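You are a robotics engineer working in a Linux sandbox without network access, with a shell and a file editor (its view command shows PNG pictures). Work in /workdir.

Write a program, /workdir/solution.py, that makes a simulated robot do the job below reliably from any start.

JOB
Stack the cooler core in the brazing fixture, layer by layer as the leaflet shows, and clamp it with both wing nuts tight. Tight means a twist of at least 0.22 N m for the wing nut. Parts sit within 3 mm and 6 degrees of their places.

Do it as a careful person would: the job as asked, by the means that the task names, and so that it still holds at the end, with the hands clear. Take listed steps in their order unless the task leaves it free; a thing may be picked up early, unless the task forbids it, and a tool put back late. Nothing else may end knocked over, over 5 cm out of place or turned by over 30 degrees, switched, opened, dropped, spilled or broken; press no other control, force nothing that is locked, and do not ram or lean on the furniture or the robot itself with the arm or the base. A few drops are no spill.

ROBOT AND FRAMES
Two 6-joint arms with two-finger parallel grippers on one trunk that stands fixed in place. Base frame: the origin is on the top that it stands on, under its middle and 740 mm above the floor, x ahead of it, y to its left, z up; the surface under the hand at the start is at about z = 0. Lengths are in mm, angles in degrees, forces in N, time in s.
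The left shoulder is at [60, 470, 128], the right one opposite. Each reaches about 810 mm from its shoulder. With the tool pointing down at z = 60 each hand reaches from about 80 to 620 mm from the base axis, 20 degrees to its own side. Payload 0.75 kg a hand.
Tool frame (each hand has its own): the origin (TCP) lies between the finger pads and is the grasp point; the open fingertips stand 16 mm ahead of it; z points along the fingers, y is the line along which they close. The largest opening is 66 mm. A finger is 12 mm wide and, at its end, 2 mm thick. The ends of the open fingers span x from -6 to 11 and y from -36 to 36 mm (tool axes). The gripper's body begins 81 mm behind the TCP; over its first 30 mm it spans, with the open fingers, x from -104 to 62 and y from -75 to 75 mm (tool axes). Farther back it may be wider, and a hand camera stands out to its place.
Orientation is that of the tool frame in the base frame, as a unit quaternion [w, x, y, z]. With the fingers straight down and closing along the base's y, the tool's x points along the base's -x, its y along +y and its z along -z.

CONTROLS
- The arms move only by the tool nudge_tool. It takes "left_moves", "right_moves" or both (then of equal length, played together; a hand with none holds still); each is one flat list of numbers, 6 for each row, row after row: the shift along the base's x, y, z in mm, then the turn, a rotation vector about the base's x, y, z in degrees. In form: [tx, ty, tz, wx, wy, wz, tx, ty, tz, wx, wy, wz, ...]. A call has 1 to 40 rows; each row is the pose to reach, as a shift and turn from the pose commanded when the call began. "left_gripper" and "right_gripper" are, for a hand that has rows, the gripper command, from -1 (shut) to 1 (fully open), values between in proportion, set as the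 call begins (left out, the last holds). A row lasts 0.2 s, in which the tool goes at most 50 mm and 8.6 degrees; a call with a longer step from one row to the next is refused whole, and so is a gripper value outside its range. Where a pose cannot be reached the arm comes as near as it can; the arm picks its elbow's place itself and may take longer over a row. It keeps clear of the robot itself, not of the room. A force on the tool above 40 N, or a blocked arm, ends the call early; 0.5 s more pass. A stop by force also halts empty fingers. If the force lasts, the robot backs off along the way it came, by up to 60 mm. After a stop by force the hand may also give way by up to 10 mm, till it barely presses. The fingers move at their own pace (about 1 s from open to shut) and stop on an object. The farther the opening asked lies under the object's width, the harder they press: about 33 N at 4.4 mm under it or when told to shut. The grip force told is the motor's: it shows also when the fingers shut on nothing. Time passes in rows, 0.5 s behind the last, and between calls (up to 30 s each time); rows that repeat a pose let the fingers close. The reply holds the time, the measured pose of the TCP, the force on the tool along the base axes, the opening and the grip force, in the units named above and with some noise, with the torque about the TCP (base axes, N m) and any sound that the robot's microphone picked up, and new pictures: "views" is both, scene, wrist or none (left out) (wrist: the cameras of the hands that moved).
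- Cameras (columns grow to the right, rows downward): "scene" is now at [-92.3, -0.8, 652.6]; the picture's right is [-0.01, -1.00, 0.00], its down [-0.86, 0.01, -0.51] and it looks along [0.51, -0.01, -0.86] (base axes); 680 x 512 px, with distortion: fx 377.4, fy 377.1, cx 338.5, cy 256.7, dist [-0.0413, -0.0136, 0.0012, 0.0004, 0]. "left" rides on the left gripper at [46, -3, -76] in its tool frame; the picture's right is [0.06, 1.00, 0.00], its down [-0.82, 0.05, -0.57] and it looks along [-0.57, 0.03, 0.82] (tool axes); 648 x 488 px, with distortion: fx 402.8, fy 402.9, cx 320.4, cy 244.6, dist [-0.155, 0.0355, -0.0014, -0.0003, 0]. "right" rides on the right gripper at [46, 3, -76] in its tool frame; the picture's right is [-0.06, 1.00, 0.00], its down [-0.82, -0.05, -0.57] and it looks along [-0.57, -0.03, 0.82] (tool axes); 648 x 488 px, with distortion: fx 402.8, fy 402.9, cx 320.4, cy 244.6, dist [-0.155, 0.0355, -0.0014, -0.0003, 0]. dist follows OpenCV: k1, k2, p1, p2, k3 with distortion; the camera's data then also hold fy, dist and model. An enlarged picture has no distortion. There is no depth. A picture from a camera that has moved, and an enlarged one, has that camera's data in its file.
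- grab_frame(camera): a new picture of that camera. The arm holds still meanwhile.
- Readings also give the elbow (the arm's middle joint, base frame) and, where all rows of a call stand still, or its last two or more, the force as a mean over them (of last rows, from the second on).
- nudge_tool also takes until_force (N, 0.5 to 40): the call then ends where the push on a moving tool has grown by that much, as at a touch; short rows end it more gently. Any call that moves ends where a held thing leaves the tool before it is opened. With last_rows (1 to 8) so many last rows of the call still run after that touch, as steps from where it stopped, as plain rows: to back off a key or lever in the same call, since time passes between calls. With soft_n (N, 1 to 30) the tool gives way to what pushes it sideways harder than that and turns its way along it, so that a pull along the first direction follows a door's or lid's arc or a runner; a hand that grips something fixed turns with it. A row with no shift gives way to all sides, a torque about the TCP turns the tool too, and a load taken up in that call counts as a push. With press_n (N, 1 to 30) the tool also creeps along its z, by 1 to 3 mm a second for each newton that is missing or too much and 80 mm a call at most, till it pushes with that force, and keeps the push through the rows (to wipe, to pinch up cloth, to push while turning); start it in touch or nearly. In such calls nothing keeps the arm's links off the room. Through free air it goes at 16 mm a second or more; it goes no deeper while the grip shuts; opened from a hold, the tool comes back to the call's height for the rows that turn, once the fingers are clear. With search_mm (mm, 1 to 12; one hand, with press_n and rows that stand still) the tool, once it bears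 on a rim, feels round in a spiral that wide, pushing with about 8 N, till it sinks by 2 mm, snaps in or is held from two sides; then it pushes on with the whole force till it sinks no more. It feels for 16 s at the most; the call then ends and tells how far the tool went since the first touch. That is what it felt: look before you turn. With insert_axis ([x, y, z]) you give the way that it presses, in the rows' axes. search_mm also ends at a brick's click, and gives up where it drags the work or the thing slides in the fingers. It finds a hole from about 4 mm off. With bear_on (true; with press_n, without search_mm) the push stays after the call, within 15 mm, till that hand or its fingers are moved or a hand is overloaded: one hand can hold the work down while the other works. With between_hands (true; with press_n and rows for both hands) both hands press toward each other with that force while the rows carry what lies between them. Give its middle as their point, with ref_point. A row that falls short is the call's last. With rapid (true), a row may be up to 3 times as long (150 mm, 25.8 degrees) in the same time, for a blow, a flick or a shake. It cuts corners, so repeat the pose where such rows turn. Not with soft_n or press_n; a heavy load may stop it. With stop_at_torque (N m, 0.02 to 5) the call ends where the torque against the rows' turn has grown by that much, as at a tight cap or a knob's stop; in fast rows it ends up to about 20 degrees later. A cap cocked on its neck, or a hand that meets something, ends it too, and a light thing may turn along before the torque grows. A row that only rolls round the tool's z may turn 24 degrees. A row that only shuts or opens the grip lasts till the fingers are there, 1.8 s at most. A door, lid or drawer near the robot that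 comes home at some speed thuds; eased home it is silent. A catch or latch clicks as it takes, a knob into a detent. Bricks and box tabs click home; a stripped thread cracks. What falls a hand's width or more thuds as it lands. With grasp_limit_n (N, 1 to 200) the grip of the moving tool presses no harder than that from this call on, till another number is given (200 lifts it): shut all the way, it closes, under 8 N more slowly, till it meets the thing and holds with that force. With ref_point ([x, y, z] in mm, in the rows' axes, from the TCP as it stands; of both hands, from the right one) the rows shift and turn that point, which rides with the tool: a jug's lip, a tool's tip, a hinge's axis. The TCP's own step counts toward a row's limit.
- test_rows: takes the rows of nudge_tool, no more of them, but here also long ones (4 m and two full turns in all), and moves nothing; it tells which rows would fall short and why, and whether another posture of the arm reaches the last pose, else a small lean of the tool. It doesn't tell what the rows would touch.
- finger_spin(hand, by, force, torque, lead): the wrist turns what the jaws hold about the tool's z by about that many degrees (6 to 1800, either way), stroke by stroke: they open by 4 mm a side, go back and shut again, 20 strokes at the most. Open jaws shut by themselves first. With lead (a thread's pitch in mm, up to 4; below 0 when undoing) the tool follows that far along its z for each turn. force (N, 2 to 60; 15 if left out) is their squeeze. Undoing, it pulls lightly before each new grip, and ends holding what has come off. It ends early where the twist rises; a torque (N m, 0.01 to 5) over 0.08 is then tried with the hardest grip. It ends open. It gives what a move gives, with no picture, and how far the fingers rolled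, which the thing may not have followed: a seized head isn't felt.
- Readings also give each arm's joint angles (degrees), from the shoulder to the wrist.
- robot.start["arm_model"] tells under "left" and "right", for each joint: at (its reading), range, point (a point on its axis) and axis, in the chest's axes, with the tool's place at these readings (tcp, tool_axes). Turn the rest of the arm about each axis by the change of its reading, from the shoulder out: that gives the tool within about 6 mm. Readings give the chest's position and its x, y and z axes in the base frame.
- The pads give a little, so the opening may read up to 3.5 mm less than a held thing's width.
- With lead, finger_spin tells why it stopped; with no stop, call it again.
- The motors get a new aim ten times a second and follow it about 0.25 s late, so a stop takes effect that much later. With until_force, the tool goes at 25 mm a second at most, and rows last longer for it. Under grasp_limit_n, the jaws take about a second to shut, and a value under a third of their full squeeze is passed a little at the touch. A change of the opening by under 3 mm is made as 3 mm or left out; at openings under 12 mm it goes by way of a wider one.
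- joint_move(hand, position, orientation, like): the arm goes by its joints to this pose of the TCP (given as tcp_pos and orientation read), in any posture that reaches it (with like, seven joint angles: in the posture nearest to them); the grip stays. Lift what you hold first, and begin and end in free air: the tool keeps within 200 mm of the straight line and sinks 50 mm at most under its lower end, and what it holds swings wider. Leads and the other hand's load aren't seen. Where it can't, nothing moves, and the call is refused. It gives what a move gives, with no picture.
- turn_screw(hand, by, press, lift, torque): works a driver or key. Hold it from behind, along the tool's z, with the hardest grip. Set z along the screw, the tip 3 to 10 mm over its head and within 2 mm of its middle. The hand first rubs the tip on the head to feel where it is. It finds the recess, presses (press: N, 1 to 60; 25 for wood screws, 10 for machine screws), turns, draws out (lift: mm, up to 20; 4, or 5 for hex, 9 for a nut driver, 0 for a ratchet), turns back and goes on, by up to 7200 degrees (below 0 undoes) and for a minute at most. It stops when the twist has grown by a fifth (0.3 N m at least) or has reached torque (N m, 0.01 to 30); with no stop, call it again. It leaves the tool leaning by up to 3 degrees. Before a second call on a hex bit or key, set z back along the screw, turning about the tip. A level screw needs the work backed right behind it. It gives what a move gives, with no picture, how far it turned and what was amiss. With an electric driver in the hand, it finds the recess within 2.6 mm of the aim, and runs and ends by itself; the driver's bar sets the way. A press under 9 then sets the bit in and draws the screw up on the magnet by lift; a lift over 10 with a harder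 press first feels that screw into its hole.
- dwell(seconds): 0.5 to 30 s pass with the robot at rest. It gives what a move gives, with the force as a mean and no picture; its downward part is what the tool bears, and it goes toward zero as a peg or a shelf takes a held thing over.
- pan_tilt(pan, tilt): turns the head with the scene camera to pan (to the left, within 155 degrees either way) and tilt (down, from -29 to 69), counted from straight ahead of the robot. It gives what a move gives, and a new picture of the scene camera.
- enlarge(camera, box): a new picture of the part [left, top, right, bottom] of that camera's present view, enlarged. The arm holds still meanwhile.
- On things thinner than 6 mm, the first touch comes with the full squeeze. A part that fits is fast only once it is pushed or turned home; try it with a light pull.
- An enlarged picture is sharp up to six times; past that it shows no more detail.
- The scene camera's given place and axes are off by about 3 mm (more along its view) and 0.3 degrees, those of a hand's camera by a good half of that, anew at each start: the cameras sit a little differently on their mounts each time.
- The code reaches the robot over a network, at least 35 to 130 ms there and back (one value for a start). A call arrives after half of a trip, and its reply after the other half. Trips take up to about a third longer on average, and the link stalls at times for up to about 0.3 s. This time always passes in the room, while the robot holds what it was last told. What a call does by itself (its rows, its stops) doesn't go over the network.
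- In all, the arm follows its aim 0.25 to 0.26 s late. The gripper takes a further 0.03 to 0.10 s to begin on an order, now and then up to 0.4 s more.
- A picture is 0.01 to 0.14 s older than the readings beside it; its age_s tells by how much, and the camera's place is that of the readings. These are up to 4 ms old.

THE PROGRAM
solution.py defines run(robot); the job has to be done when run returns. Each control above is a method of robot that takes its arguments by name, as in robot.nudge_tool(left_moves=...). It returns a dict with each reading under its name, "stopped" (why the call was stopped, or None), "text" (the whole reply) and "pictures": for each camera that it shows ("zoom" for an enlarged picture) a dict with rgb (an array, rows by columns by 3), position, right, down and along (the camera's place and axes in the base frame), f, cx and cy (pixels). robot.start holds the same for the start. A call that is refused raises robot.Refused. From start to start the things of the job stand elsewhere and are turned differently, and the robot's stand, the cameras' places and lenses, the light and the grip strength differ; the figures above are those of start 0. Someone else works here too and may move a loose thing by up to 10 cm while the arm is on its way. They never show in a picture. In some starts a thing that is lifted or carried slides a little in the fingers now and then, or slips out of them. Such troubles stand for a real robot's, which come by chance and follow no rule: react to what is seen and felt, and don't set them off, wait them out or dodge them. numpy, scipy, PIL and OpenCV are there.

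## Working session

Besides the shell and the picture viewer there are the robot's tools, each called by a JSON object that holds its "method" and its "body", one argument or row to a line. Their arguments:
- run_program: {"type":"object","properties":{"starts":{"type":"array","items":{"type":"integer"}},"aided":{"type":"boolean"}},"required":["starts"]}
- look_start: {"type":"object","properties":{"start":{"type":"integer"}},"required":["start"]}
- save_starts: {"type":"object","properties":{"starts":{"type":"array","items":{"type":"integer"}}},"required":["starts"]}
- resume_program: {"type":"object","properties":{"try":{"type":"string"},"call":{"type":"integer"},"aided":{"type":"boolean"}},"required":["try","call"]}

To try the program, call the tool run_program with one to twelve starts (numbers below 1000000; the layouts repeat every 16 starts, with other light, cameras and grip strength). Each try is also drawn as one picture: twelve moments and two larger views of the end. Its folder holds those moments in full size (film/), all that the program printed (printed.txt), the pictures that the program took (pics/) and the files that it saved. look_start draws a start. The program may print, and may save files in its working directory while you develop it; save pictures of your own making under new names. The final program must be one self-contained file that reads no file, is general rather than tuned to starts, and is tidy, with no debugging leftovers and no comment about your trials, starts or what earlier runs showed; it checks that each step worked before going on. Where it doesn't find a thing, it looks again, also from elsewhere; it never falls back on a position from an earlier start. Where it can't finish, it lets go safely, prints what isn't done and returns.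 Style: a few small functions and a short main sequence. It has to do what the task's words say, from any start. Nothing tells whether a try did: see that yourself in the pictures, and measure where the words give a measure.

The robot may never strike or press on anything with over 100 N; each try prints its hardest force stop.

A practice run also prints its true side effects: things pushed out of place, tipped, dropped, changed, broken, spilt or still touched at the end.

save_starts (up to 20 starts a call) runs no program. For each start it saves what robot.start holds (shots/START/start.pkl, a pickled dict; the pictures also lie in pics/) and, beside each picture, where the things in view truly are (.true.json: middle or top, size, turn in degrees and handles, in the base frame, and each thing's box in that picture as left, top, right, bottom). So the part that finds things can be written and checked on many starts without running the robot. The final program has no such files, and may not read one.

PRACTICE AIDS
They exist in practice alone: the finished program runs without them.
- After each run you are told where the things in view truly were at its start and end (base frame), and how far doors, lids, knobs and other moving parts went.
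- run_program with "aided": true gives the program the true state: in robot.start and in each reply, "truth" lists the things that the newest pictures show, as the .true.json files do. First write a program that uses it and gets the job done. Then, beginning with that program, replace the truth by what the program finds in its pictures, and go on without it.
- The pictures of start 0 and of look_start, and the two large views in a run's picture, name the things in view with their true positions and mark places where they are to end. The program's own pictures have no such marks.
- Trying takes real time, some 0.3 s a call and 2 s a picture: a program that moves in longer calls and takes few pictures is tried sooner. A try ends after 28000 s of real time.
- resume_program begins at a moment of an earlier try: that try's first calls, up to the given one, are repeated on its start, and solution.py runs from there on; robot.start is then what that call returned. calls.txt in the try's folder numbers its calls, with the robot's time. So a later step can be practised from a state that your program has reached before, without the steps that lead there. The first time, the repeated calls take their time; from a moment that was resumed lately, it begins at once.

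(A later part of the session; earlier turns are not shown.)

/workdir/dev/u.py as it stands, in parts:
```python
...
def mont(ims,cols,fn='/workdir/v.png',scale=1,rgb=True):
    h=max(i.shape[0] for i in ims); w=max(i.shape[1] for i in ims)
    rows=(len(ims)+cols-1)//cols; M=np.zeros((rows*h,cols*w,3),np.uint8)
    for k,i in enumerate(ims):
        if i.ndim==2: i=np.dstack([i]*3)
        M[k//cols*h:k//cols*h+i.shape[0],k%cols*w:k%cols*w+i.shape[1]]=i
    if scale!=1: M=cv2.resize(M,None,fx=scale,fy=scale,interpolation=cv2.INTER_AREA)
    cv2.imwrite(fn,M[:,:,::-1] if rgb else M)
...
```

```bash
cd /workdir/dev; python3 - <<'EOF'
from u import *
a=cv2.imread('/workdir/runs/066_start324/fit081.jpg'); b=cv2.imread('/workdir/runs/066_start324/fit083.jpg')
c=cv2.imread('/workdir/runs/066_start333/fit050.jpg')
mont([a,b,c[:,:648],c[:,648:1296]],2,rgb=False,scale=1)
EOF
cat ../src/45_hunt.py
```

```text
# ---------------------------------------------------------------- finding a thing that lies anyhow

ASTRAY = spread(3, 3, 3, 2, 2, 3)


def changes(view, before):
    """Clues to a thing: a view with maps of its new edges, by direction, and a last one of where it has changed."""
    change = np.log(view.image + 25) - np.log(before.image + 25)
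    change = cv2.blur(np.abs(change - np.median(change, axis=(0, 1))).mean(2), (3, 3))
    edges = [np.maximum(new - grown(old, 1), 0) for new, old in zip(view.edge_maps(), before.edge_maps())]
    return view, edges + [np.where(before.open, np.clip(change / 0.08 - 0.4, 0, 1), np.float32(0.3))]


def features(view, thing):
    """Clues to a thing: a view with maps of its edges, by direction, and a last one of where stripes show a fin."""
    edges = view.edge_maps()
    stripes = cv2.morphologyEx(np.max(edges, axis=0), cv2.MORPH_CLOSE, np.ones((7, 7)))
    return view, edges + [cv2.morphologyEx(stripes, cv2.MORPH_OPEN, np.ones((11, 11))) * (thing.kind in CRESTS)]


def looked_up(view, maps, which, pixels):
    at = np.clip(pixels + 0.5, 0, view.size - 1).astype(int)
    return maps[which, at[..., 1], at[..., 0]] * (view.margin(pixels) > 0)


def placed(poses, points):
    return np.swapaxes(poses[:, :3, :3] @ points.T + poses[:, :3, 3:], 1, 2)


def agreement(thing, poses, view, maps):
    """For many poses of a thing at once: how well a view's clues show its edges, and its area with a border."""
    shape, poses = thing.shape, inverse(view.pose) @ poses
    points, along, edge = shape.along_edges(np.arange(len(shape.starts)), shape.lengths.sum() / 90)
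    starts, scale = view.pixels(placed(poses, points)), view.focal[0] / poses[:, 2, 3:]
    runs = view.pixels(placed(poses, points + along)) - starts
    eyes = np.c_[-np.einsum('nji,nj->ni', poses[:, :3, :3], poses[:, :3, 3]), np.ones(len(poses))]
    lengths = np.linalg.norm(runs, axis=2) + 1e-9
    shown, border = (lengths / scale * mask[:, edge] for mask in (shape.shown(eyes), shape.bordering(eyes)))
    across = np.round(np.arctan2(runs[..., 0], -runs[..., 1]) / np.pi * 8).astype(int) % 8
    edges = looked_up(view, maps, across, starts) - 0.1 * (view.margin(starts) > 0)
    out = runs[..., ::-1] * (1, -1) * (3 * scale / lengths)[..., None]
    out *= np.sign((out * (starts - starts.mean(1, keepdims=True))).sum(2, keepdims=True))
    area = looked_up(view, maps, 8, starts - out) - 0.7 * looked_up(view, maps, 8, starts + out)
    return (edges * shown).sum(1) / (0.5 * shown.sum(1) + 28) + 0.6 * (area * border).sum(1) / (border.sum(1) + 5)


def plausibility(thing, poses, ground):
    """For many poses of a thing at once: a fine for sinking into the ground, and a prize for lying flat on it."""
    inner = np.maximum(np.subtract(thing.size, 8), 0)
    underside = placed(poses, lattice(block(*inner[:2], 0), (20, 20, 99))[::2])
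    gaps = underside[..., 2] - ground[cells(underside)]
    sunk = np.clip(-gaps, 0, 10).mean(1) + np.maximum(-placed(poses, thing.shape.points)[..., 2].min(1), 0)
    hovering = np.minimum(np.abs(np.percentile(gaps, 15, axis=1)), np.abs(poses[:, 2, 3] - RACK_TOP) + 1)
    return lies_flat(poses) * (0.3 - 0.04 * np.minimum(hovering, 8)) - 0.05 * sunk


def motions(shifts, turns):
    poses = np.tile(np.eye(4), (len(shifts), 1, 1))
    poses[:, :3, :3], poses[:, :3, 3] = turns.as_matrix(), shifts
    return poses


def first_guesses(thing, evidence, ground, around, reach, random, count=24000):
    """Poses of a thing's middle near a point, mostly where the pictures have changed; every other one lies flat."""
    places = random.normal(around[:2], reach, (8 * count, 2))
    places = np.c_[places, ground[cells(places)] + thing.size[2] / 2 + 60 * random.random(len(places)) ** 4]
    odds = 0.02 + sum(looked_up(view, maps, 8, view.pixels(apply(inverse(view.pose), places))) for view, maps in evidence)
    turns = np.c_[random.uniform(0, 360, count), random.laplace(0, 20, (count, 2)) * (np.arange(count) % 2)[:, None]]
    return motions(random.choice(places, count, p=odds / odds.sum()), Rotation.from_euler('ZYX', turns, degrees=True))


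def hunt(thing, evidence, ground, around, reach):
    """The pose near a point that agrees best with the clues of several views; many guesses improve side by side."""
    random, middle, poses = np.random.default_rng(), frame((0, 0, -thing.size[2] / 2)), None
    radii = np.sqrt(np.sum(np.square(thing.size)) - np.square(thing.size)) / 2

    def merits(poses):
        return (sum(agreement(thing, poses @ middle, *clues) for clues in soft) + plausibility(thing, poses @ middle, ground)
                - 0.03 * ((poses[:, :2, 3] - around[:2]) ** 2).sum(1) / reach ** 2)
    for tolerance, count in ((8, 200), (5, 75), (3, 30), (1.5, 10), (0.8, 3)):
        soft = [(view, softened(maps, tolerance * view.focal[0] / np.linalg.norm(view.pose[:3, 3] - around)))
                for view, maps in evidence]
        poses = first_guesses(thing, soft, ground, around, reach, random) if poses is None else poses
        poses = poses[np.argsort(-np.hstack([merits(part) for part in np.array_split(poses, 6)]))]
        poses = np.vstack([poses[lies_flat(poses)][:count], poses[~lies_flat(poses)][:count]])
        for _ in range(5):
            brood = np.repeat(poses, 1200 // count, 0)
            steps = random.normal(size=(len(brood), 6)) * tolerance * 0.6 * random.lognormal(0, 0.7, (len(brood), 1))
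            steps[::1200 // count], steps[lies_flat(brood), 3:5] = 0, 0
            brood = brood @ motions(steps[:, :3], Rotation.from_rotvec(steps[:, 3:] / radii))
            poses = brood[merits(brood).reshape(len(poses), -1).argmax(1) + np.arange(0, len(brood), 1200 // count)]
    best = poses[merits(poses).argmax()]
    alike = [frame(turn=turn) for turn in Rotation.create_group('O').as_rotvec(degrees=True)]
    alike = [best @ turn for turn in alike if np.allclose(np.abs(turn[:3, :3]) @ thing.size, thing.size)]
    return (best if thing.kind == 'wing nut' else max(alike, key=lambda pose: pose[2, 2])) @ middle
```

View /workdir/v.png

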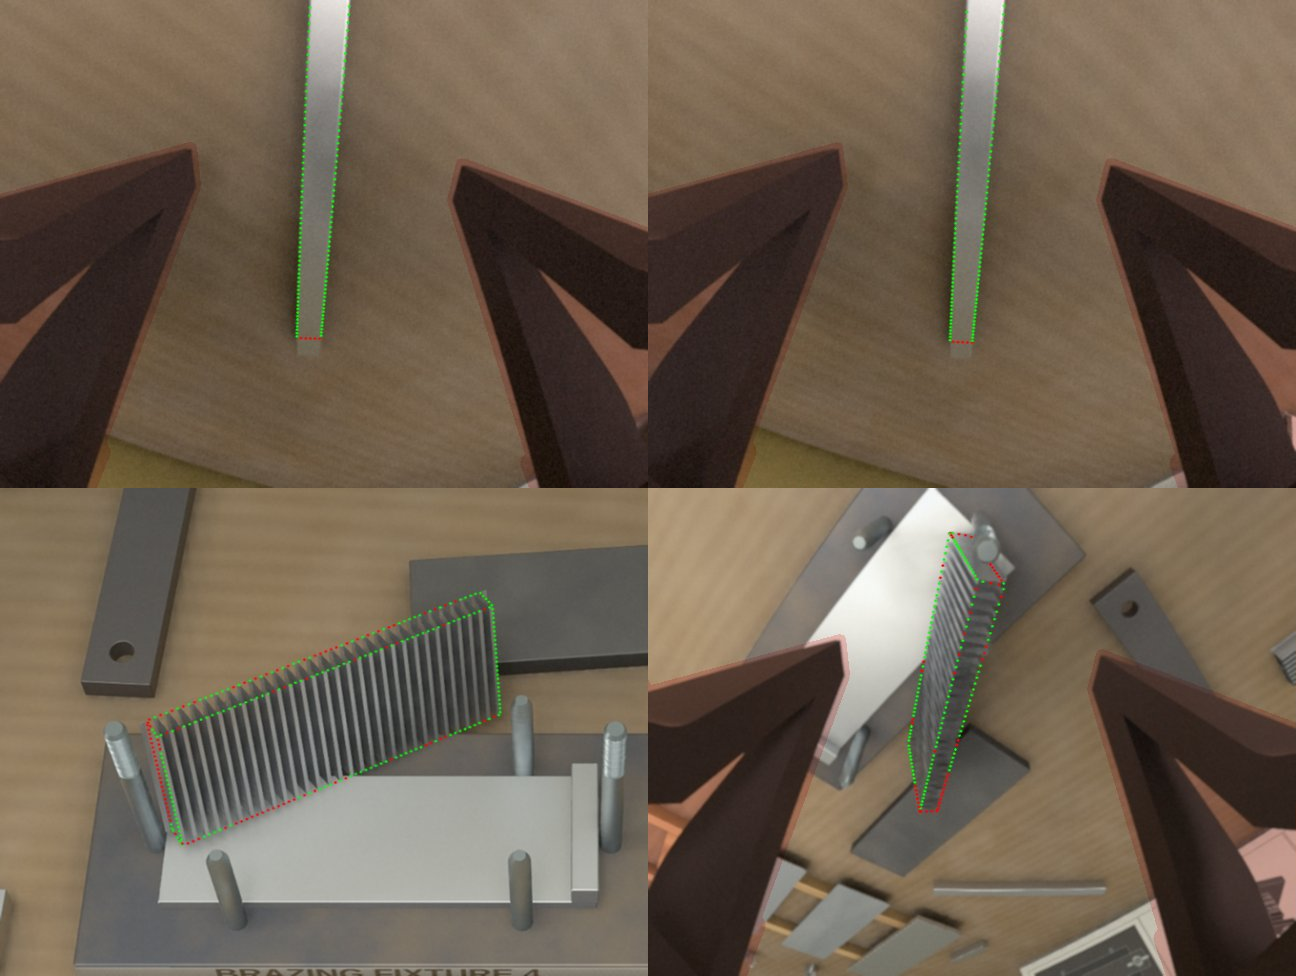

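```bash
cd /workdir; wc -l src/*; cat src/30_vision*
```

```text
    90 src/10_geometry.py
   140 src/20_shapes.py
   232 src/30_vision.py
   236 src/40_survey.py
    97 src/45_hunt.py
   338 src/50_arm.py
   249 src/60_bench.py
   407 src/70_handling.py
   137 src/80_nuts.py
    92 src/90_main.py
  2018 total

# ---------------------------------------------------------------- fitting edges in pictures

def grown(image, by):
    return cv2.dilate(image, cv2.getStructuringElement(cv2.MORPH_ELLIPSE, (2 * by + 1,) * 2))


def softened(maps, tolerance):
    """Maps that also answer up to some pixels beside what they show."""
    return np.stack([cv2.GaussianBlur(grown(m, int(tolerance / 2)), (0, 0), tolerance / 2) for m in maps])


class View:
    """One picture with its lens and the camera's pose as the robot tells it."""

    def __init__(self, picture):
        self.image = cv2.GaussianBlur(picture['rgb'].astype(np.float32), (0, 0), 0.6)
        self.size = np.array(self.image.shape[1::-1])
        self.focal = np.array([picture['f'], picture.get('fy', picture['f'])])
        self.centre = np.array([picture['cx'], picture['cy']])
        self.lens = picture.get('dist', [0] * 5)
        self.pose = from_axes([picture['right'], picture['down'], picture['along']], picture['position'])
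        self.open = np.ones(self.image.shape[:2], np.uint8)
        rows = self.image[::4]
        self.grain = np.median(np.linalg.norm(rows[:, 2:] - rows[:, :-2], axis=2) / (rows[:, 1:-1].mean(2) + 25))

    def pixels(self, points):
        """Where points of the camera's frame show."""
        x, y = np.moveaxis(np.clip(points[..., :2] / np.maximum(points[..., 2:], 1), -1.4, 1.4), -1, 0)
        k1, k2, p1, p2, _ = self.lens
        r2 = x * x + y * y
        gain = 1 + k1 * r2 + k2 * r2 * r2 + 2 * p1 * y + 2 * p2 * x
        return np.stack([x * gain + p2 * r2, y * gain + p1 * r2], -1) * self.focal + self.centre

    def margin(self, pixels):
        return np.minimum(pixels, self.size - 1 - pixels).min(-1)

    def sees(self, pixels):
        seen = self.margin(pixels) > 4
        seen[seen] = self.open[tuple(pixels[seen].round().astype(int).T[::-1])] > 0
        return seen

    def colours(self, pixels):
        return cv2.remap(self.image, pixels.astype(np.float32), None, cv2.INTER_LINEAR,
                         borderMode=cv2.BORDER_REPLICATE)

    def blueness(self, points):
        red, _, blue = self.colours(self.pixels(apply(inverse(self.pose), points))[None])[0].mean(0)
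        return np.log(blue / red)

    def cover(self, points, rim):
        """Marks the image of a convex body, and a rim round it, as hidden."""
        ahead = points[points[:, 2] > 5]
        if len(ahead) > 2:
            hull = cv2.convexHull(self.pixels(ahead).round().astype(np.int32))
            cv2.fillConvexPoly(self.open, hull, 0)
            cv2.polylines(self.open, [hull], True, 0, 2 * rim)

    def edge_maps(self):
        """How much of an edge each pixel shows, for eight directions across it."""
        tone = np.log(self.image + 25)
        gx, gy = cv2.Sobel(tone, -1, 1, 0, scale=1 / 8), cv2.Sobel(tone, -1, 0, 1, scale=1 / 8)
        xx, xy, yy = [cv2.GaussianBlur((a * b).sum(2), (0, 0), 0.8) for a, b in ((gx, gx), (gx, gy), (gy, gy))]
        maps = []
        for angle in np.arange(8) * np.pi / 8:
            c, s = float(np.cos(angle)), float(np.sin(angle))
            across = c * c * xx + 2 * c * s * xy + s * s * yy
            strength = np.sqrt(np.maximum(4 * across - 3 * (xx + yy), 0))
            maps.append(np.clip((strength - 0.012) / 0.05, 0, 1) * self.open)
        return maps

    def nearest_edges(self, pixels, normals, reach):
        """Along each normal: how far off the likeliest edge lies, and how clear it is."""
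        steps = np.arange(-reach - 1, reach + 1.01, 0.5)
        lines = pixels[:, None] + steps[:, None] * normals[:, None]
        aside = normals[:, None, ::-1] * (1, -1)
        profile = sum(self.colours(lines + offset * aside) for offset in (-2, 0, 2)) / 3
        slope = np.linalg.norm(profile[:, 2:] - profile[:, :-2], axis=2) / (profile.mean((1, 2))[:, None] + 25)
        before, at, after, steps = slope[:, :-2], slope[:, 1:-1], slope[:, 2:], steps[2:-2]
        merit = ((at >= before) & (at > after)) * np.minimum(at, 0.12) * np.exp(-1.4 * (steps / reach) ** 2)
        best = np.arange(len(pixels)), merit.argmax(1)
        before, at, after = before[best], at[best], after[best]
        fine = 0.25 * np.clip((before - after) / np.minimum(before - 2 * at + after, -1e-6), -1, 1)
        return steps[best[1]] + fine, np.clip((at - min(self.grain, 0.04)) / 0.04, 0, 1) * (merit[best] > 0)


def expected_edges(view, scene, x, spacing):
    """The edge points that a scene should show: pixels, normals, derivatives by x, and whose they are.

    scene(x) lists (shape, pose in the camera's frame, weight); a weight of 0 only hides the others.
    """
    items = scene(x)
    own, owner, tangents = [], [], []
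    for k, (shape, pose, weight) in enumerate(items):
        if weight:
            eye = inverse(pose)[:3, 3]
            points, along = shape.outline(eye, spacing / weight * max(np.linalg.norm(eye), 90) / view.focal[0])
            own.append(points)
            owner.append(np.full(len(points), k))
            tangents.append(along @ pose[:3, :3].T)
    own, owner, tangents = np.vstack(own), np.concatenate(owner), np.vstack(tangents)

    def in_camera(items):
        poses = np.array([pose for _, pose, _ in items])[owner]
        return np.einsum('nij,nj->ni', poses[:, :3, :3], own) + poses[:, :3, 3]

    points = in_camera(items)
    seen = view.sees(view.pixels(points)) & (points[:, 2] > 20)
    for shape, pose, _ in items:
        back = inverse(pose)
        seen[seen] = ~shape.hides(back[:3, 3], apply(back, points[seen]))
    own, owner, points = own[seen], owner[seen], points[seen]
    pixels = view.pixels(points)
    normals = (view.pixels(points + 0.1 * tangents[seen]) - pixels)[:, ::-1] * (-1, 1)
    normals /= np.linalg.norm(normals, axis=1, keepdims=True) + 1e-9
    slopes = np.stack([(view.pixels(in_camera(scene(x + step))) - pixels) / 0.01 for step in np.eye(len(x)) / 100], -1)
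    return pixels, normals, slopes, owner


def search(view, scene, prior, tolerances=(12, 8, 5, 3, 2)):
    """A rough fit from afar: many guesses at x, the best of which breed while the tolerance shrinks."""
    size = len(prior)
    pixels, normals, slopes, _ = expected_edges(view, scene, np.zeros(size), 8)
    if len(pixels) < 10:
        return np.zeros(size)
    random = np.random.default_rng(0)
    some = random.permutation(len(pixels))[:300]
    pixels, normals, slopes = pixels[some], normals[some], slopes[some]
    direction = np.round(np.arctan2(normals[:, 1], normals[:, 0]) / np.pi * 8).astype(int) % 8
    stiffness, effect = np.linalg.inv(prior), np.einsum('nij,nik->jk', slopes, slopes) / len(slopes)
    guesses = random.normal(size=(4000, size)) @ np.linalg.cholesky(prior).T * 1.3
    sharp = view.edge_maps()
    for tolerance in tolerances:
        maps = softened(sharp, tolerance)
        jitter = np.linalg.cholesky(np.linalg.inv(effect * size / tolerance ** 2 + 4 * stiffness))
        for _ in range(2):
            shifts = (guesses @ slopes.reshape(-1, size).T).reshape(len(guesses), -1, 2)
            at = np.clip(pixels + shifts + 0.5, 0, view.size - 1).astype(int)
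            merit = maps[direction, at[..., 1], at[..., 0]].mean(1) - 0.003 * (guesses @ stiffness * guesses).sum(1)
            best = guesses[np.argsort(-merit)[:80]]
            guesses = np.vstack([best, np.repeat(best, 20, 0) + random.normal(size=(1600, size)) @ jitter.T])
    return best[0]


class Fit:
    """The x, drawn toward 0 by its prior covariance, that lays scenes on the edges of their views."""

    def __init__(self, shots, prior, guess=None, reaches=(5, 3, 3)):
        self.x = np.zeros(len(prior)) if guess is None else guess
        stiffness = np.linalg.inv(prior)
        for reach in reaches:
            rows = [self.measure(view, scene, reach) for view, scene in shots]
            slopes, offsets, clear, self.owner = (np.concatenate(part) for part in zip(*rows))
            step = np.zeros(len(prior))
            for _ in range(6):
                weights = clear / (1 + ((offsets - slopes @ step) / (0.3 * reach)) ** 2) ** 2 / 4
                information = slopes.T @ (slopes * weights[:, None]) + stiffness
                step = np.linalg.solve(information, slopes.T @ (weights * offsets) - stiffness @ self.x)
            self.x = self.x + step
        self.covariance = np.linalg.inv(information)
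        self.matched, self.slopes = clear * (np.abs(offsets - slopes @ step) < 0.6 * reach), slopes

    def measure(self, view, scene, reach):
        pixels, normals, slopes, owner = expected_edges(view, scene, self.x, 7)
        offsets, clear = view.nearest_edges(pixels, normals, reach) if len(pixels) else (owner, owner)
        return np.einsum('ni,nij->nj', normals, slopes), offsets, clear, owner

    def quality(self, item=None):
        """The share of the expected edges that were found, of all items or of one."""
        mine = self.matched if item is None else self.matched[self.owner == item]
        return mine.sum() / max(len(mine), 12)

    def support(self, unknowns):
        """The least share that was found of the edges that tell one of these unknowns."""
        telling = self.slopes[:, unknowns] ** 2
        return (self.matched @ telling / (telling.sum(0) + 1)).min()


def crest_match(view, kind, pose, doubt):
    """Shifts a fin in its plane till its crests cover the bright stripes that show. Gives how well, and the pose."""
    (axis, count), size = CRESTS[kind], SIZES[kind]
    order, cell = [axis, 1 - axis, 2], size[axis] / (count + 0.5) / 12
    comb = np.zeros((12 * count - 11, round(size[1 - axis] / cell)), np.float32)
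    comb[::12] = 1
    across, along = ((np.arange(length + 80) - (length + 79) / 2) * cell for length in comb.shape)
    points = np.stack(np.broadcast_arrays(across[:, None], along, size[2]), -1)[..., order]
    pixels = view.pixels(apply(inverse(view.pose) @ pose, points))
    tone, seen = np.log(view.colours(pixels).mean(2) + 25), view.sees(pixels)
    stripes = cv2.dilate(tone - (np.roll(tone, 6, 0) + np.roll(tone, -6, 0)) / 2, np.ones((3, 1))) * seen
    usual = np.maximum(cv2.dilate(cv2.blur(cv2.dilate(stripes, np.ones((13, 1))), (15, 25)), np.ones((25, 25))), 0.1)
    merit = cv2.matchTemplate(np.float32((np.clip(stripes / usual, 0, 1) - 0.35) * seen), comb, cv2.TM_CCORR)
    merit /= 0.65 * max((seen[40:-40, 40:-40] * comb).sum(), comb.sum() / 4)
    shifts = (np.indices(merit.shape).reshape(2, -1).T[:, order[:2]] - 40) * cell
    merit = merit.ravel() - 0.002 * (shifts ** 2 / np.diag(doubt)[:2]).sum(1)
    return merit.max(), pose @ flat(*shifts[merit.argmax()])


def locate_fin(view, fin, doubt):
    """Corrects a fin's pose in its plane by its crests, whose edges are too alike to fit. Tells whether it shows."""
    merit, pose = max((crest_match(view, fin.kind, fin.pose @ flat(yaw=yaw), doubt)
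                       for yaw in np.arange(-10, 10.1, 0.5) if yaw ** 2 <= 4 * doubt[5, 5]), key=first)
    if merit > 0.35:
        fin.pose = pose
    return merit > 0.35


def locate(view, thing, doubt, screens=(), must_tell=(0, 1), guesses=None, least=0.45):
    """Corrects a thing's pose, or the best of several guesses at it, by a view.

    Gives the doubt that is left, or None if the thing doesn't show there.
    """
    if thing.kind in CRESTS and (lies_flat(thing.pose) or not thing.astray):
        return doubt if locate_fin(view, thing, doubt) else None
    back = inverse(view.pose)
    screens = [(other.shape, back @ other.pose, 0) for other in screens if other is not thing]

    def merit(fit):
        return fit.quality() + sum(fit.support([unknown]) for unknown in must_tell)

    def fitted(pose):
        def scene(x):
            return [(thing.shape, back @ moved(pose, x), 1), *screens]
        fits = [Fit([(view, scene)], doubt, guess) for guess in (search(view, scene, doubt), None)]
        if thing.kind == 'long bar' and 0 in must_tell:  # its small ends count for little in the search
            rest = max(fits, key=merit).x[1:]
            fits += [Fit([(view, scene)], doubt, np.r_[x, rest]) for x in np.linspace(-2, 2, 11) * np.sqrt(doubt[0, 0])]
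        return max(fits, key=merit), pose
    fit, pose = max(map(fitted, guesses or [thing.pose]), key=lambda entry: entry[0].quality())
    if fit.quality() < least or fit.support(must_tell) < 0.25:
        return None
    thing.pose = moved(pose, fit.x)
    return fit.covariance
```

```bash
cd /workdir; cat src/70_handling*
```

```text
# ---------------------------------------------------------------- taking, carrying and leaving things

def approach(bench, arm, pose):
    """Brings a hand to travelling height near a pose, with the other arm out of the way."""
    for other in bench.arms:
        if other is not arm:
            other.park()
    arm.travel(bench.hover(arm, pose))


def lower(arm, goal, pace=8, within=2, slack=3.5, push=0, **options):
    """Goes down to a pose, bearing down harder while that brings it nearer; it may end up to slack mm above it.

    Gives the push that it took to get there.
    """
    short = np.inf
    for _ in range(4):
        arm.glide(goal, pace, push=push, **options)
        before, short = short, arm.pose[2, 3] - goal[2, 3]
        if short < within:
            return push
        blocked = push > 2 and before - short < 0.7
        push += short / -(arm.chain.motion(arm.joints)[1][2] @ arm.sag(arm.joints))
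        if blocked or push > 8:
            break
    if short > max(within + 1.5, slack):
        raise Trouble(f'the {arm.hand} hand met something {short:.0f} mm too early')
    return 0


def rise(bench, arm, height):
    """Goes straight up as far as the arm reaches, to that height at most, and then to travelling height."""
    start = arm.pose
    for way in np.arange(height - start[2, 3], 3, -5):
        if arm.joints_for(raised(start, way), arm.joints) is not None:
            arm.glide(raised(start, way), 15)
            if arm.held and arm.pose[2, 3] < start[2, 3] + way - 12:
                arm.glide(start, 8, push=0)
                arm.set_gap(arm.gap + 11)
                arm.lose('is caught on something')
            break
    hover = bench.hover(arm, arm.pose)
    if arm.joints_for(hover, arm.joints) is None:
        hover = pointing_down(*hover[:3, 3], yaw_of(hover @ DOWN))
    arm.glide(hover)
    arm.jump(arm.aim)


def look_at(bench, arm, thing, hold):
    """Brings the open hand close over a thing, and gives the thing as the hand's camera sees it."""
    approach(bench, arm, raised(thing.pose @ hold.pose, LOOK_HEIGHT))
    arm.take_bearings(bench.landmarks())
    seen, others = copy(thing), [other for other in bench.things if other is not thing]
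    doubt = spread(4, 4, 1 if thing.sure else 3, 0.3, 0.3, 3) if lies_flat(thing.pose) else ASTRAY
    for _ in range(3):
        aimed = seen.pose
        lower(arm, raised(aimed @ hold.pose, LOOK_HEIGHT), 25, 6, **arm.jaws(FULL_GAP))
        if locate(arm.picture(), seen, doubt, others) is None:
            raise Trouble(f'the {thing.kind} is not where it was')
        if np.abs(step_between(aimed, seen.pose)[[0, 1, 5]]).max() < 4:
            break
    return seen


def sort_plates(bench):
    """Tells the thick plates from the thin sheets, whose tops lie lower on the rack and are more bluish."""
    if set(ON_RACK) & set(missing(bench.things)):
        raise Trouble('one of the plates is not to be seen')
    plates, tops = [thing for thing in bench.things if thing.kind in ON_RACK], []
    for plate in plates:
        plan = bench.plan(plate, plate.pose, plate.pose)
        if plan.arm is None:
            raise Trouble('no arm reaches one of the plates')
        plate.pose = plan.start
        seen = look_at(bench, plan.arm, plate, plan.hold)
        tops.append(seen.pose[2, 3] + seen.size[2])
        plate.pose = flat(*seen.pose[:2, 3], RACK_TOP, yaw_of(seen.pose))
        rise(bench, plan.arm, 0)
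    bench.before = bench.overview()
    blues = [bench.before[0].blueness(apply(plate.pose, lattice(block(140, 40, 0), (10, 10, 10)))) for plate in plates]
    for kind, k in zip(sorted(plate.kind for plate in plates), np.argsort(np.multiply(blues, 30) - tops)):
        plates[k].kind, plates[k].sure = kind, True


def take(bench, plan):
    """Grips a thing; the jaws centre and square it."""
    thing, arm, hold = plan.thing, plan.arm, plan.hold
    thing.pose = plan.start
    arm.tried += [plan.start @ hold.pose, plan.end @ hold.pose]
    goal = look_at(bench, arm, thing, hold).pose @ hold.pose
    arm.glide(raised(goal, 18), **arm.jaws(hold.opening))
    lower(arm, goal, slack=7 if thing.kind in ON_RACK else 4)
    arm.trim(raised(goal, max(arm.pose[2, 3] - goal[2, 3], 0)), 1, 3, push=0)
    arm.set_gap(0, grasp_limit_n=GRIPS[thing.kind][1])
    if not -6 < arm.gap - hold.width < 2:
        raise Trouble(f'the jaws closed to {arm.gap:.0f} mm on the {thing.kind}')
    arm.hold, arm.grip = hold, moved(np.eye(4), step_between(arm.pose, goal) * (1, 0, 1, 0, 1, 0)) @ inverse(hold.pose)
    if plan.sliding:
        arm.glide(raised(plan.end @ inverse(arm.grip), 1), 10, push=0)
    bench.vacate(thing)
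    arm.held, thing.astray = thing, False


def lift(bench, arm):
    """Lifts the held thing; one that lay in the fixture goes straight up past the studs."""
    inside = np.linalg.norm(row_between(arm.pose @ arm.grip, bench.fixture.pose)[:2]) < STUD_X
    rise(bench, arm, max(arm.pose[2, 3] + LOOK_HEIGHT, inside * (STUD_TOP + 25)))


def check_grip(arm):
    """Measures by the hand's camera how the held thing sits in the fingers. Gives the view and the doubt left."""
    thing, view = arm.held, arm.picture()
    thing.pose = arm.pose @ arm.grip
    closer = copy(view)
    closer.open = view.open | (thing.kind == 'short bar')  # its ends, at the fingers, tell how far off it is
    play = spread(3, 1, 2, 4, 3, 1.5) if thing.kind == 'wing nut' else spread(3, 1, 2, 0.7, 3, 0.7)
    doubt = locate(closer, thing, play, must_tell=[int(thing.size[0] > 100)], least=0.6)
    if doubt is None:
        raise Trouble(f'the {thing.kind} does not show between the fingers')
    arm.grip = inverse(arm.pose) @ thing.pose
    return view, doubt


def check_aim(bench, arm):
    """Measures the held thing against the fixture: a long one from the head, a short one from the hand."""
    thing, error = arm.held, spread([0.8] * 3, [0.15] * 3)
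    if thing.kind in CRESTS:
        seen = Thing(thing.kind, arm.pose @ arm.grip)
        locate(arm.hide_in(bench.close_up()), seen, spread(3, 1.5, 1, 1, 1, 1.5))
        arm.grip = arm.grip @ flat(x=step_between(arm.pose @ arm.grip, seen.pose)[0])
        return
    view, doubt = check_grip(arm)
    if thing.size[0] > 100:
        lengthwise = spread(2.5 * (thing.kind == 'long bar'), [0] * 5)
        locate(arm.hide_in(bench.close_up()), thing, doubt + error + lengthwise)
    else:
        seen = Thing('fixture', bench.fixture.pose)
        locate(view, seen, error, [thing, *bench.stack()])
        thing.pose = bench.fixture.pose @ inverse(seen.pose) @ thing.pose
    arm.grip = inverse(arm.pose) @ thing.pose


def let_go(bench, arm, height, opening=11):
    """Stops pushing, opens the fingers a little and draws the hand away upward."""
    arm.follow([arm.joints], push=arm.held.weight / 2)
    thing, arm.held = arm.held, None
    thing.pose = arm.pose @ arm.grip
    arm.set_gap(arm.gap + opening)
    rise(bench, arm, height)


def set_down(bench, arm, spot, sliding=False):
    """Leaves the held thing on the table or the rack."""
    thing, goal = arm.held, spot @ inverse(arm.grip)
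    if not sliding:
        approach(bench, arm, raised(goal, LOOK_HEIGHT))
        lower(arm, raised(goal, LOOK_HEIGHT), 25, 6)
        lower(arm, goal, slack=20)
    let_go(bench, arm, goal[2, 3] + LOOK_HEIGHT)
    thing.pose = thing.home = flat(*thing.pose[:2, 3], spot[2, 3] * lies_flat(spot), yaw_of(thing.pose))
    thing.astray = not lies_flat(spot)


def put_back(bench, arm):
    """Leaves the held thing where it came from, or else on a free spot, as upright as the hand can lean."""
    thing, heights, tool = arm.held, bench.heights(without=arm.held), inverse(arm.grip)
    lean = np.degrees(np.arctan2(tool[2, 0], -tool[2, 2]))
    tipped = frame(turn=tool[:3, 1] * (np.clip(lean, -MOST_LEAN[-1], MOST_LEAN[1]) - lean))
    tipped = raised(tipped, -lowest(thing, tipped))
    spots = [pose @ tipped for spot in (thing.home, *bench.free_spots(thing)[:600:3]) for pose in both_ways(spot)]
    set_down(bench, arm, min(spots, key=lambda spot: max(bench.effort(arm, arm.hold, spot, LOOK_HEIGHT, heights, 0), 8)))


def track_down(bench, thing):
    """Finds a thing that got away: roughly by what has changed in the head's pictures, then from a hand as well."""
    evidence, ground = [changes(*pair) for pair in zip(bench.overview(), bench.before)], relief(bench.bodies(thing))
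    middle = hunt(thing, evidence, ground, thing.pose[:3, 3], 100)[:3, 3]
    views = [bench.head.close_up(middle + block(1, 1, 0) * (max(thing.size) + 40))]
    arm = min(bench.arms, key=lambda arm: arm.stretch(frame(middle) @ DOWN))
    for yaw in (-50, -140):
        approach(bench, arm, flat(*middle, yaw * arm.side) @ pointing_down(-60, 0, 0))
        views.append(arm.picture())
    pose = hunt(thing, evidence + [features(view, thing) for view in views], ground, middle, 40)
    others = [(other.shape, other.pose, 0) for other in bench.things if other is not thing]

    def scene(view):
        return lambda x: [(shape, inverse(view.pose) @ place, weight)
                          for shape, place, weight in [(thing.shape, moved(pose, x), 1), *others]]
    fit = Fit([(view, scene(view)) for view in views], spread(1, 1, 0.5, 0.1, 0.1, 1) if lies_flat(pose) else ASTRAY / 4)
    if fit.quality() < 0.45:
        raise Trouble(f'the {thing.kind} is not to be found')
    thing.pose = pose if thing.kind in CRESTS else moved(pose, fit.x)


def drag_clear(bench, thing):
    """Draws a thing that no hand can grip to a bare place, with shut fingers on its top near the rim."""
    best, heights, bare = Plan(MOST_COST), bench.heights(without=thing), bench.bare(thing, 6)
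    for x, y in set(product(*np.outer(np.maximum(np.subtract(thing.size[:2], 16), 0), (-0.5, 0, 0.5)))) - {(0, 0)}:
        ends = (thing.pose @ flat(*np.array([x, y]) * way / np.hypot(x, y)) for way in range(60, 141, 20))
        if (end := next(filter(bare, ends), None)) is None:
            continue
        later = min(bench.plan(thing, end, end, rough=True).cost, 60)
        for arm, yaw, lean in product(bench.arms, range(0, 360, 45), (0, 25)):
            hold = Hold(thing.kind, 0, lean)
            hold.pose, hold.opening = pointing_down(x, y, thing.size[2] + lean / 11, yaw, lean) @ frame(-TIP), 0
            cost = later + hold.cost + sum(bench.effort(arm, hold, pose, LOOK_HEIGHT, heights, 0) for pose in (thing.pose, end))
            best = min(best, Plan(cost, thing, arm, hold, thing.pose, end), key=first)
    if best.arm:
        best.arm.tried.append(best.start @ best.hold.pose)
        touch = look_at(bench, best.arm, thing, best.hold).pose @ best.hold.pose
        lower(best.arm, raised(touch, 4), **best.arm.jaws(0))
        best.arm.glide(raised(touch, -1), 2, push=3)
        bench.vacate(thing)
        thing.pose, thing.astray = best.end, True
        best.arm.glide(frame((best.end - best.start)[:3, 3]) @ best.arm.pose, 5, push=3)
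        rise(bench, best.arm, LOOK_HEIGHT + best.arm.pose[2, 3])


def fetch(bench, kind, goal, clearance):
    """Takes the handiest thing of a kind in a grip that suits the goal, by way of another spot if need be.

    Gives the arm, and the goal turned the way round that suits it.
    """
    if not bench.loose(kind):
        raise Trouble(f'no {kind} is to be seen')
    direct = plan = min((bench.plan(thing, thing.pose, goal, clearance) for thing in bench.loose(kind)), key=first)
    for relay in (relay for thing in bench.loose(kind) if direct.cost > 5 for relay in bench.relays(thing)):
        if relay.cost + 4 < plan.cost:
            cost = relay.cost + 4 + bench.plan(relay.thing, relay.end, goal, clearance).cost
            plan = min(plan, relay._replace(cost=cost), key=first)
    if plan.arm is None:
        drag_clear(bench, bench.loose(kind)[0])
        raise Trouble(f'no arm could bring the {kind} to its place')
    take(bench, plan)
    if not plan.sliding:
        lift(bench, plan.arm)
    if plan is direct:
        return plan.arm, plan.end
    set_down(bench, plan.arm, plan.end, plan.sliding)
    return fetch(bench, kind, goal, clearance)


# ---------------------------------------------------------------- the stack

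Part = namedtuple('Part', 'kind place way', defaults=[(0, 0), [(0, 0, 0)]])  # in the fixture's frame, on its layer

# First a bar, then the fin, which is brought up to it, then the other bar into the room that is left.
WIDE = [Part('short bar', (75, 0), [(74.5, 0, 1)]),
        Part('wide fin', (1, 0), [(-5.6, 0, 2), (3.5, 0, 1)]),
        Part('short bar', (-75, 0), [(-74.2, 0, 14), (-77.5, 0, 12), (-77, 0, 3), (-75.5, 0, 1)])]
NARROW = [Part('long bar', (0, 22), [(0, 21.5, 1)]),
          Part('narrow fin', (0, -7.5), [(0, -7.5, 0.5)]),
          Part('long bar', (0, -22), [(0, -21.2, 15), (0, -22.8, 12), (0, -22.5, 1)])]
# The top parts are eased to and fro, off the shoulders below the studs' threads.
TOP_PLATE = [Part('thick plate', way=[(0, 0, 16), (3, 0, 14), (-3, 0, 11), (3, 0, 9), (0, 0, 0)])]
GRAPHITE = [Part('graphite block', way=[(0, 0, 13), (3, 0, 10), (-3, 0, 7), (3, 0, 4), (0, 0, 0)])]
CLAMP = [Part('pressure bar')]
SHEET = [Part('thin sheet')]
LAYERS = [[Part('thick plate')], WIDE, SHEET, NARROW, SHEET, WIDE, TOP_PLATE, GRAPHITE, CLAMP]


def line_up(bench, arm, pose):
    """Brings the held thing to a pose just over the studs, and makes sure by the cameras that it is there."""
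    approach(bench, arm, pose @ inverse(arm.grip))
    if arm.held.kind not in CRESTS:
        check_grip(arm)
    arm.reach(pose @ inverse(arm.grip))
    for limit in (1.2, 1.2, 1.6, 2):
        check_aim(bench, arm)
        error = step_between(pose, arm.pose @ arm.grip)
        arm.trim(pose @ inverse(arm.grip))
        if np.abs(error[[0, 1, 5]] * (1, 1, 1.5)).max() < limit:
            return
    raise Trouble(f'the {arm.held.kind} does not come to rest over its place')


def thread_on(bench, arm, pose):
    """Lets the held thing down from a pose over the studs' plain tips, gently till it is sure to be on them."""
    thing = arm.held
    underside = thing.shape.points[thing.shape.points[:, 2] == 0]
    for _ in range(4):
        line_up(bench, arm, pose)
        arm.glide(raised(pose, -13) @ inverse(arm.grip), 2, push=0)
        check_grip(arm)
        straight = (np.abs(step_between(pose, thing.pose)[[0, 1, 3, 4]]) < (2.2, 2.2, 5, 5)).all()
        if straight and apply(thing.pose, underside)[:, 2].max() < STUD_TOP - 2.5:
            return
        rise(bench, arm, arm.pose[2, 3] + 20)
    raise Trouble(f'the {thing.kind} does not go over the studs')


def ease_down(arm, seat):
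    """Draws the held thing to and fro over its seat, hardly bearing on it, so that it slips off the studs' shoulders."""
    arm.glide(seat, 4, push=0)
    for count in range(8):
        arm.glide(flat(*circle(0, 0, 0, 5)[count * 6 % 16]) @ seat, 2, push=0)
        if count > 1 and arm.pose[2, 3] < seat[2, 3] + 1.2:
            break


def lies_at(thing, place):
    """Whether a thing's pose, either way round, is as near to its place as the cameras can tell."""
    limits = [4.5 if length <= 10 else 2.8 for length in thing.size[:2]] + [3.3, 6, 2.2, 4]
    if thing.kind in CRESTS:
        limits[1] = 8
    if thing.kind == 'pressure bar':  # on the studs' shoulders it would lie only 3 mm too high
        place = raised(place, -2)
    return any((np.abs(step_between(place, pose)) < limits).all() for pose in both_ways(thing.pose))


def tones(view, place, xs, ys):
    """The logarithm of the brightness on a grid, at the height of the crests of a fin in that place."""
    points = np.stack(np.broadcast_arrays(xs[:, None], ys, SIZES['wide fin'][2]), -1)
    return np.log(view.colours(view.pixels(apply(inverse(view.pose) @ place, points))).mean(2) + 25)


def rides(view, thing, place):
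    """Whether it is a wide fin with an end propped up: the head then sees its crests beyond its far edge."""
    def far_edge(x):
        along = np.arange(20, 40, 0.5)
        contrast = tones(view, place, np.arange(x - 4.5, x + 4.6, 0.5), along).std(0)
        return along[np.argmax(np.cumsum(contrast - contrast[:10].mean() / 2))]
    return thing.kind == 'wide fin' and max(far_edge(-62), far_edge(62)) > 30


def point_at(bench, thing, place, shifts):
    """Leads shut fingers, turned as if to grip a thing at a place, through some shifts from there. Gives the arm."""
    plan, push = bench.plan(thing, place, place), 0
    if plan.arm is None:
        raise Trouble(f'no arm reaches the {thing.kind} in the fixture')
    poses = [frame(place[:3, :3] @ shift) @ plan.start @ plan.hold.pose for shift in shifts]
    approach(bench, plan.arm, poses[0])
    lower(plan.arm, poses[0], 25, 6, **plan.arm.jaws(0))
    for pose in poses[1:]:
        push = lower(plan.arm, pose, 4, slack=5, push=push)
    return plan.arm


def push_fin(bench, level, shifts):
    """Pushes the narrow fin into its place beside the first long bar."""
    fin = next(thing for thing in bench.stack() if thing.kind == 'narrow fin')
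    middle = bench.fixture.pose @ flat(0, 0, level + 1)
    rise(bench, point_at(bench, fin, middle, shifts), STUD_TOP + 25)
    fin.pose = middle @ flat(0, 1, -1)


def seat_fin(bench, level):
    """Checks that the narrow fin's crests don't show over the first long bar, and else pushes it back off that bar."""
    bench.before = bench.overview()
    strip = tones(bench.before[1], bench.fixture.pose @ flat(0, 0, level), np.arange(-40, 41, 2), np.arange(20, 25, 0.25))
    if np.median(strip.std(1)) > 0.1:
        push_fin(bench, level, [(0, 42, 28), (0, 42, 8), (0, 27, 8), (0, 12, 8), (0, 20, 11)])
        raise Trouble('the narrow fin rode on a long bar')


def drag_bar(bench, bar, place):
    """Draws a long bar lengthwise to its place with the fingertips on its top."""
    arm = point_at(bench, bar, place, [(0, 0, 25), (0, 0, 9)])
    arm.glide(raised(arm.pose, -3.5), 2, push=3)
    arm.trim(frame(-step_between(place, bar.pose)[0] * place[:3, 0]) @ arm.pose, 0.5, push=3)
    rise(bench, arm, STUD_TOP + 25)


def lay_in(bench, part, level):
    """Brings a part and lowers it, along the points of its way, onto the layer whose top is at that level."""
    crowded = part is NARROW[-1]  # the fin leaves no room for a finger, so the bar drops the last bit
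    if crowded:
        push_fin(bench, level, [(0, -34, 20), (0, -34, 0), (0, -25, 0), (0, -15, 0), (0, -22, 2)])
    planned = bench.fixture.pose @ flat(*part.way[0][:2], level + 4 - min(GRIPS[part.kind][0], 0))
    arm, entry = fetch(bench, part.kind, planned, STUD_TOP + 1 - level)
    thing, turn, push = arm.held, inverse(planned) @ entry, 0
    if part in CLAMP:
        thread_on(bench, arm, raised(entry, STUD_TOP + 1 - level))
        ease_down(arm, bench.fixture.pose @ flat(z=level) @ turn @ inverse(arm.grip))
    else:
        line_up(bench, arm, raised(entry, STUD_TOP + 1 - level))
    least = max(0, (9.7 if crowded else 0.7) - apply(inverse(arm.grip), FINGER[[0, 4]])[:, 2].min())
    for count, (x, y, z) in enumerate(part.way):
        pose = bench.fixture.pose @ flat(x, y, level + max(z, least)) @ turn @ inverse(arm.grip)
        push = lower(arm, pose, 3 if count else 8, slack=3.5 if crowded else 5.5, push=push)
        if part.kind in ('short bar', 'long bar') and count in (0, len(part.way) - 1):
            arm.trim(pose, 0.8, 3, push=0 if crowded else push)
    let_go(bench, arm, STUD_TOP + 25, 5 if crowded else 11)
    return thing


def stack_part(bench, part, level):
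    """Lays a part in its place and checks by the head camera that it lies there, unless it has dropped right into it."""
    spot = flat(*part.place, level)
    place = bench.fixture.pose @ spot
    dropped_in = next((thing for thing in bench.loose(part.kind)
                       if lies_at(thing, place) and not rides(bench.close_up(), thing, place)), None)
    thing = dropped_in or lay_in(bench, part, level)
    thing.astray, thing.pose = True, place
    for drags_left in range(3 * (part.kind == 'long bar'), -1, -1):
        views, screens = bench.overview(), [*bench.stack(), bench.fixture]
        place = bench.fixture.pose @ spot
        play = spread(5 if part.kind == 'long bar' else 2, 2, 1, 1, 1, 1.5) if any(part.place) else spread(1, 0.5, 3, 2, 2, 0.3)
        shows = locate(views[1], thing, play, screens, least=0.85 if part.kind == 'short bar' else 0.45) is not None
        if not (drags_left and shows and abs(step_between(place, thing.pose)[0]) > 1.8):
            break
        drag_bar(bench, thing, place)
    if not (dropped_in or shows and lies_at(thing, place) and not rides(views[1], thing, place)):
        raise Trouble(f'the {part.kind} does not lie in its place')
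    bench.before, thing.pose, thing.stacked, thing.astray = views, place, True, False
```

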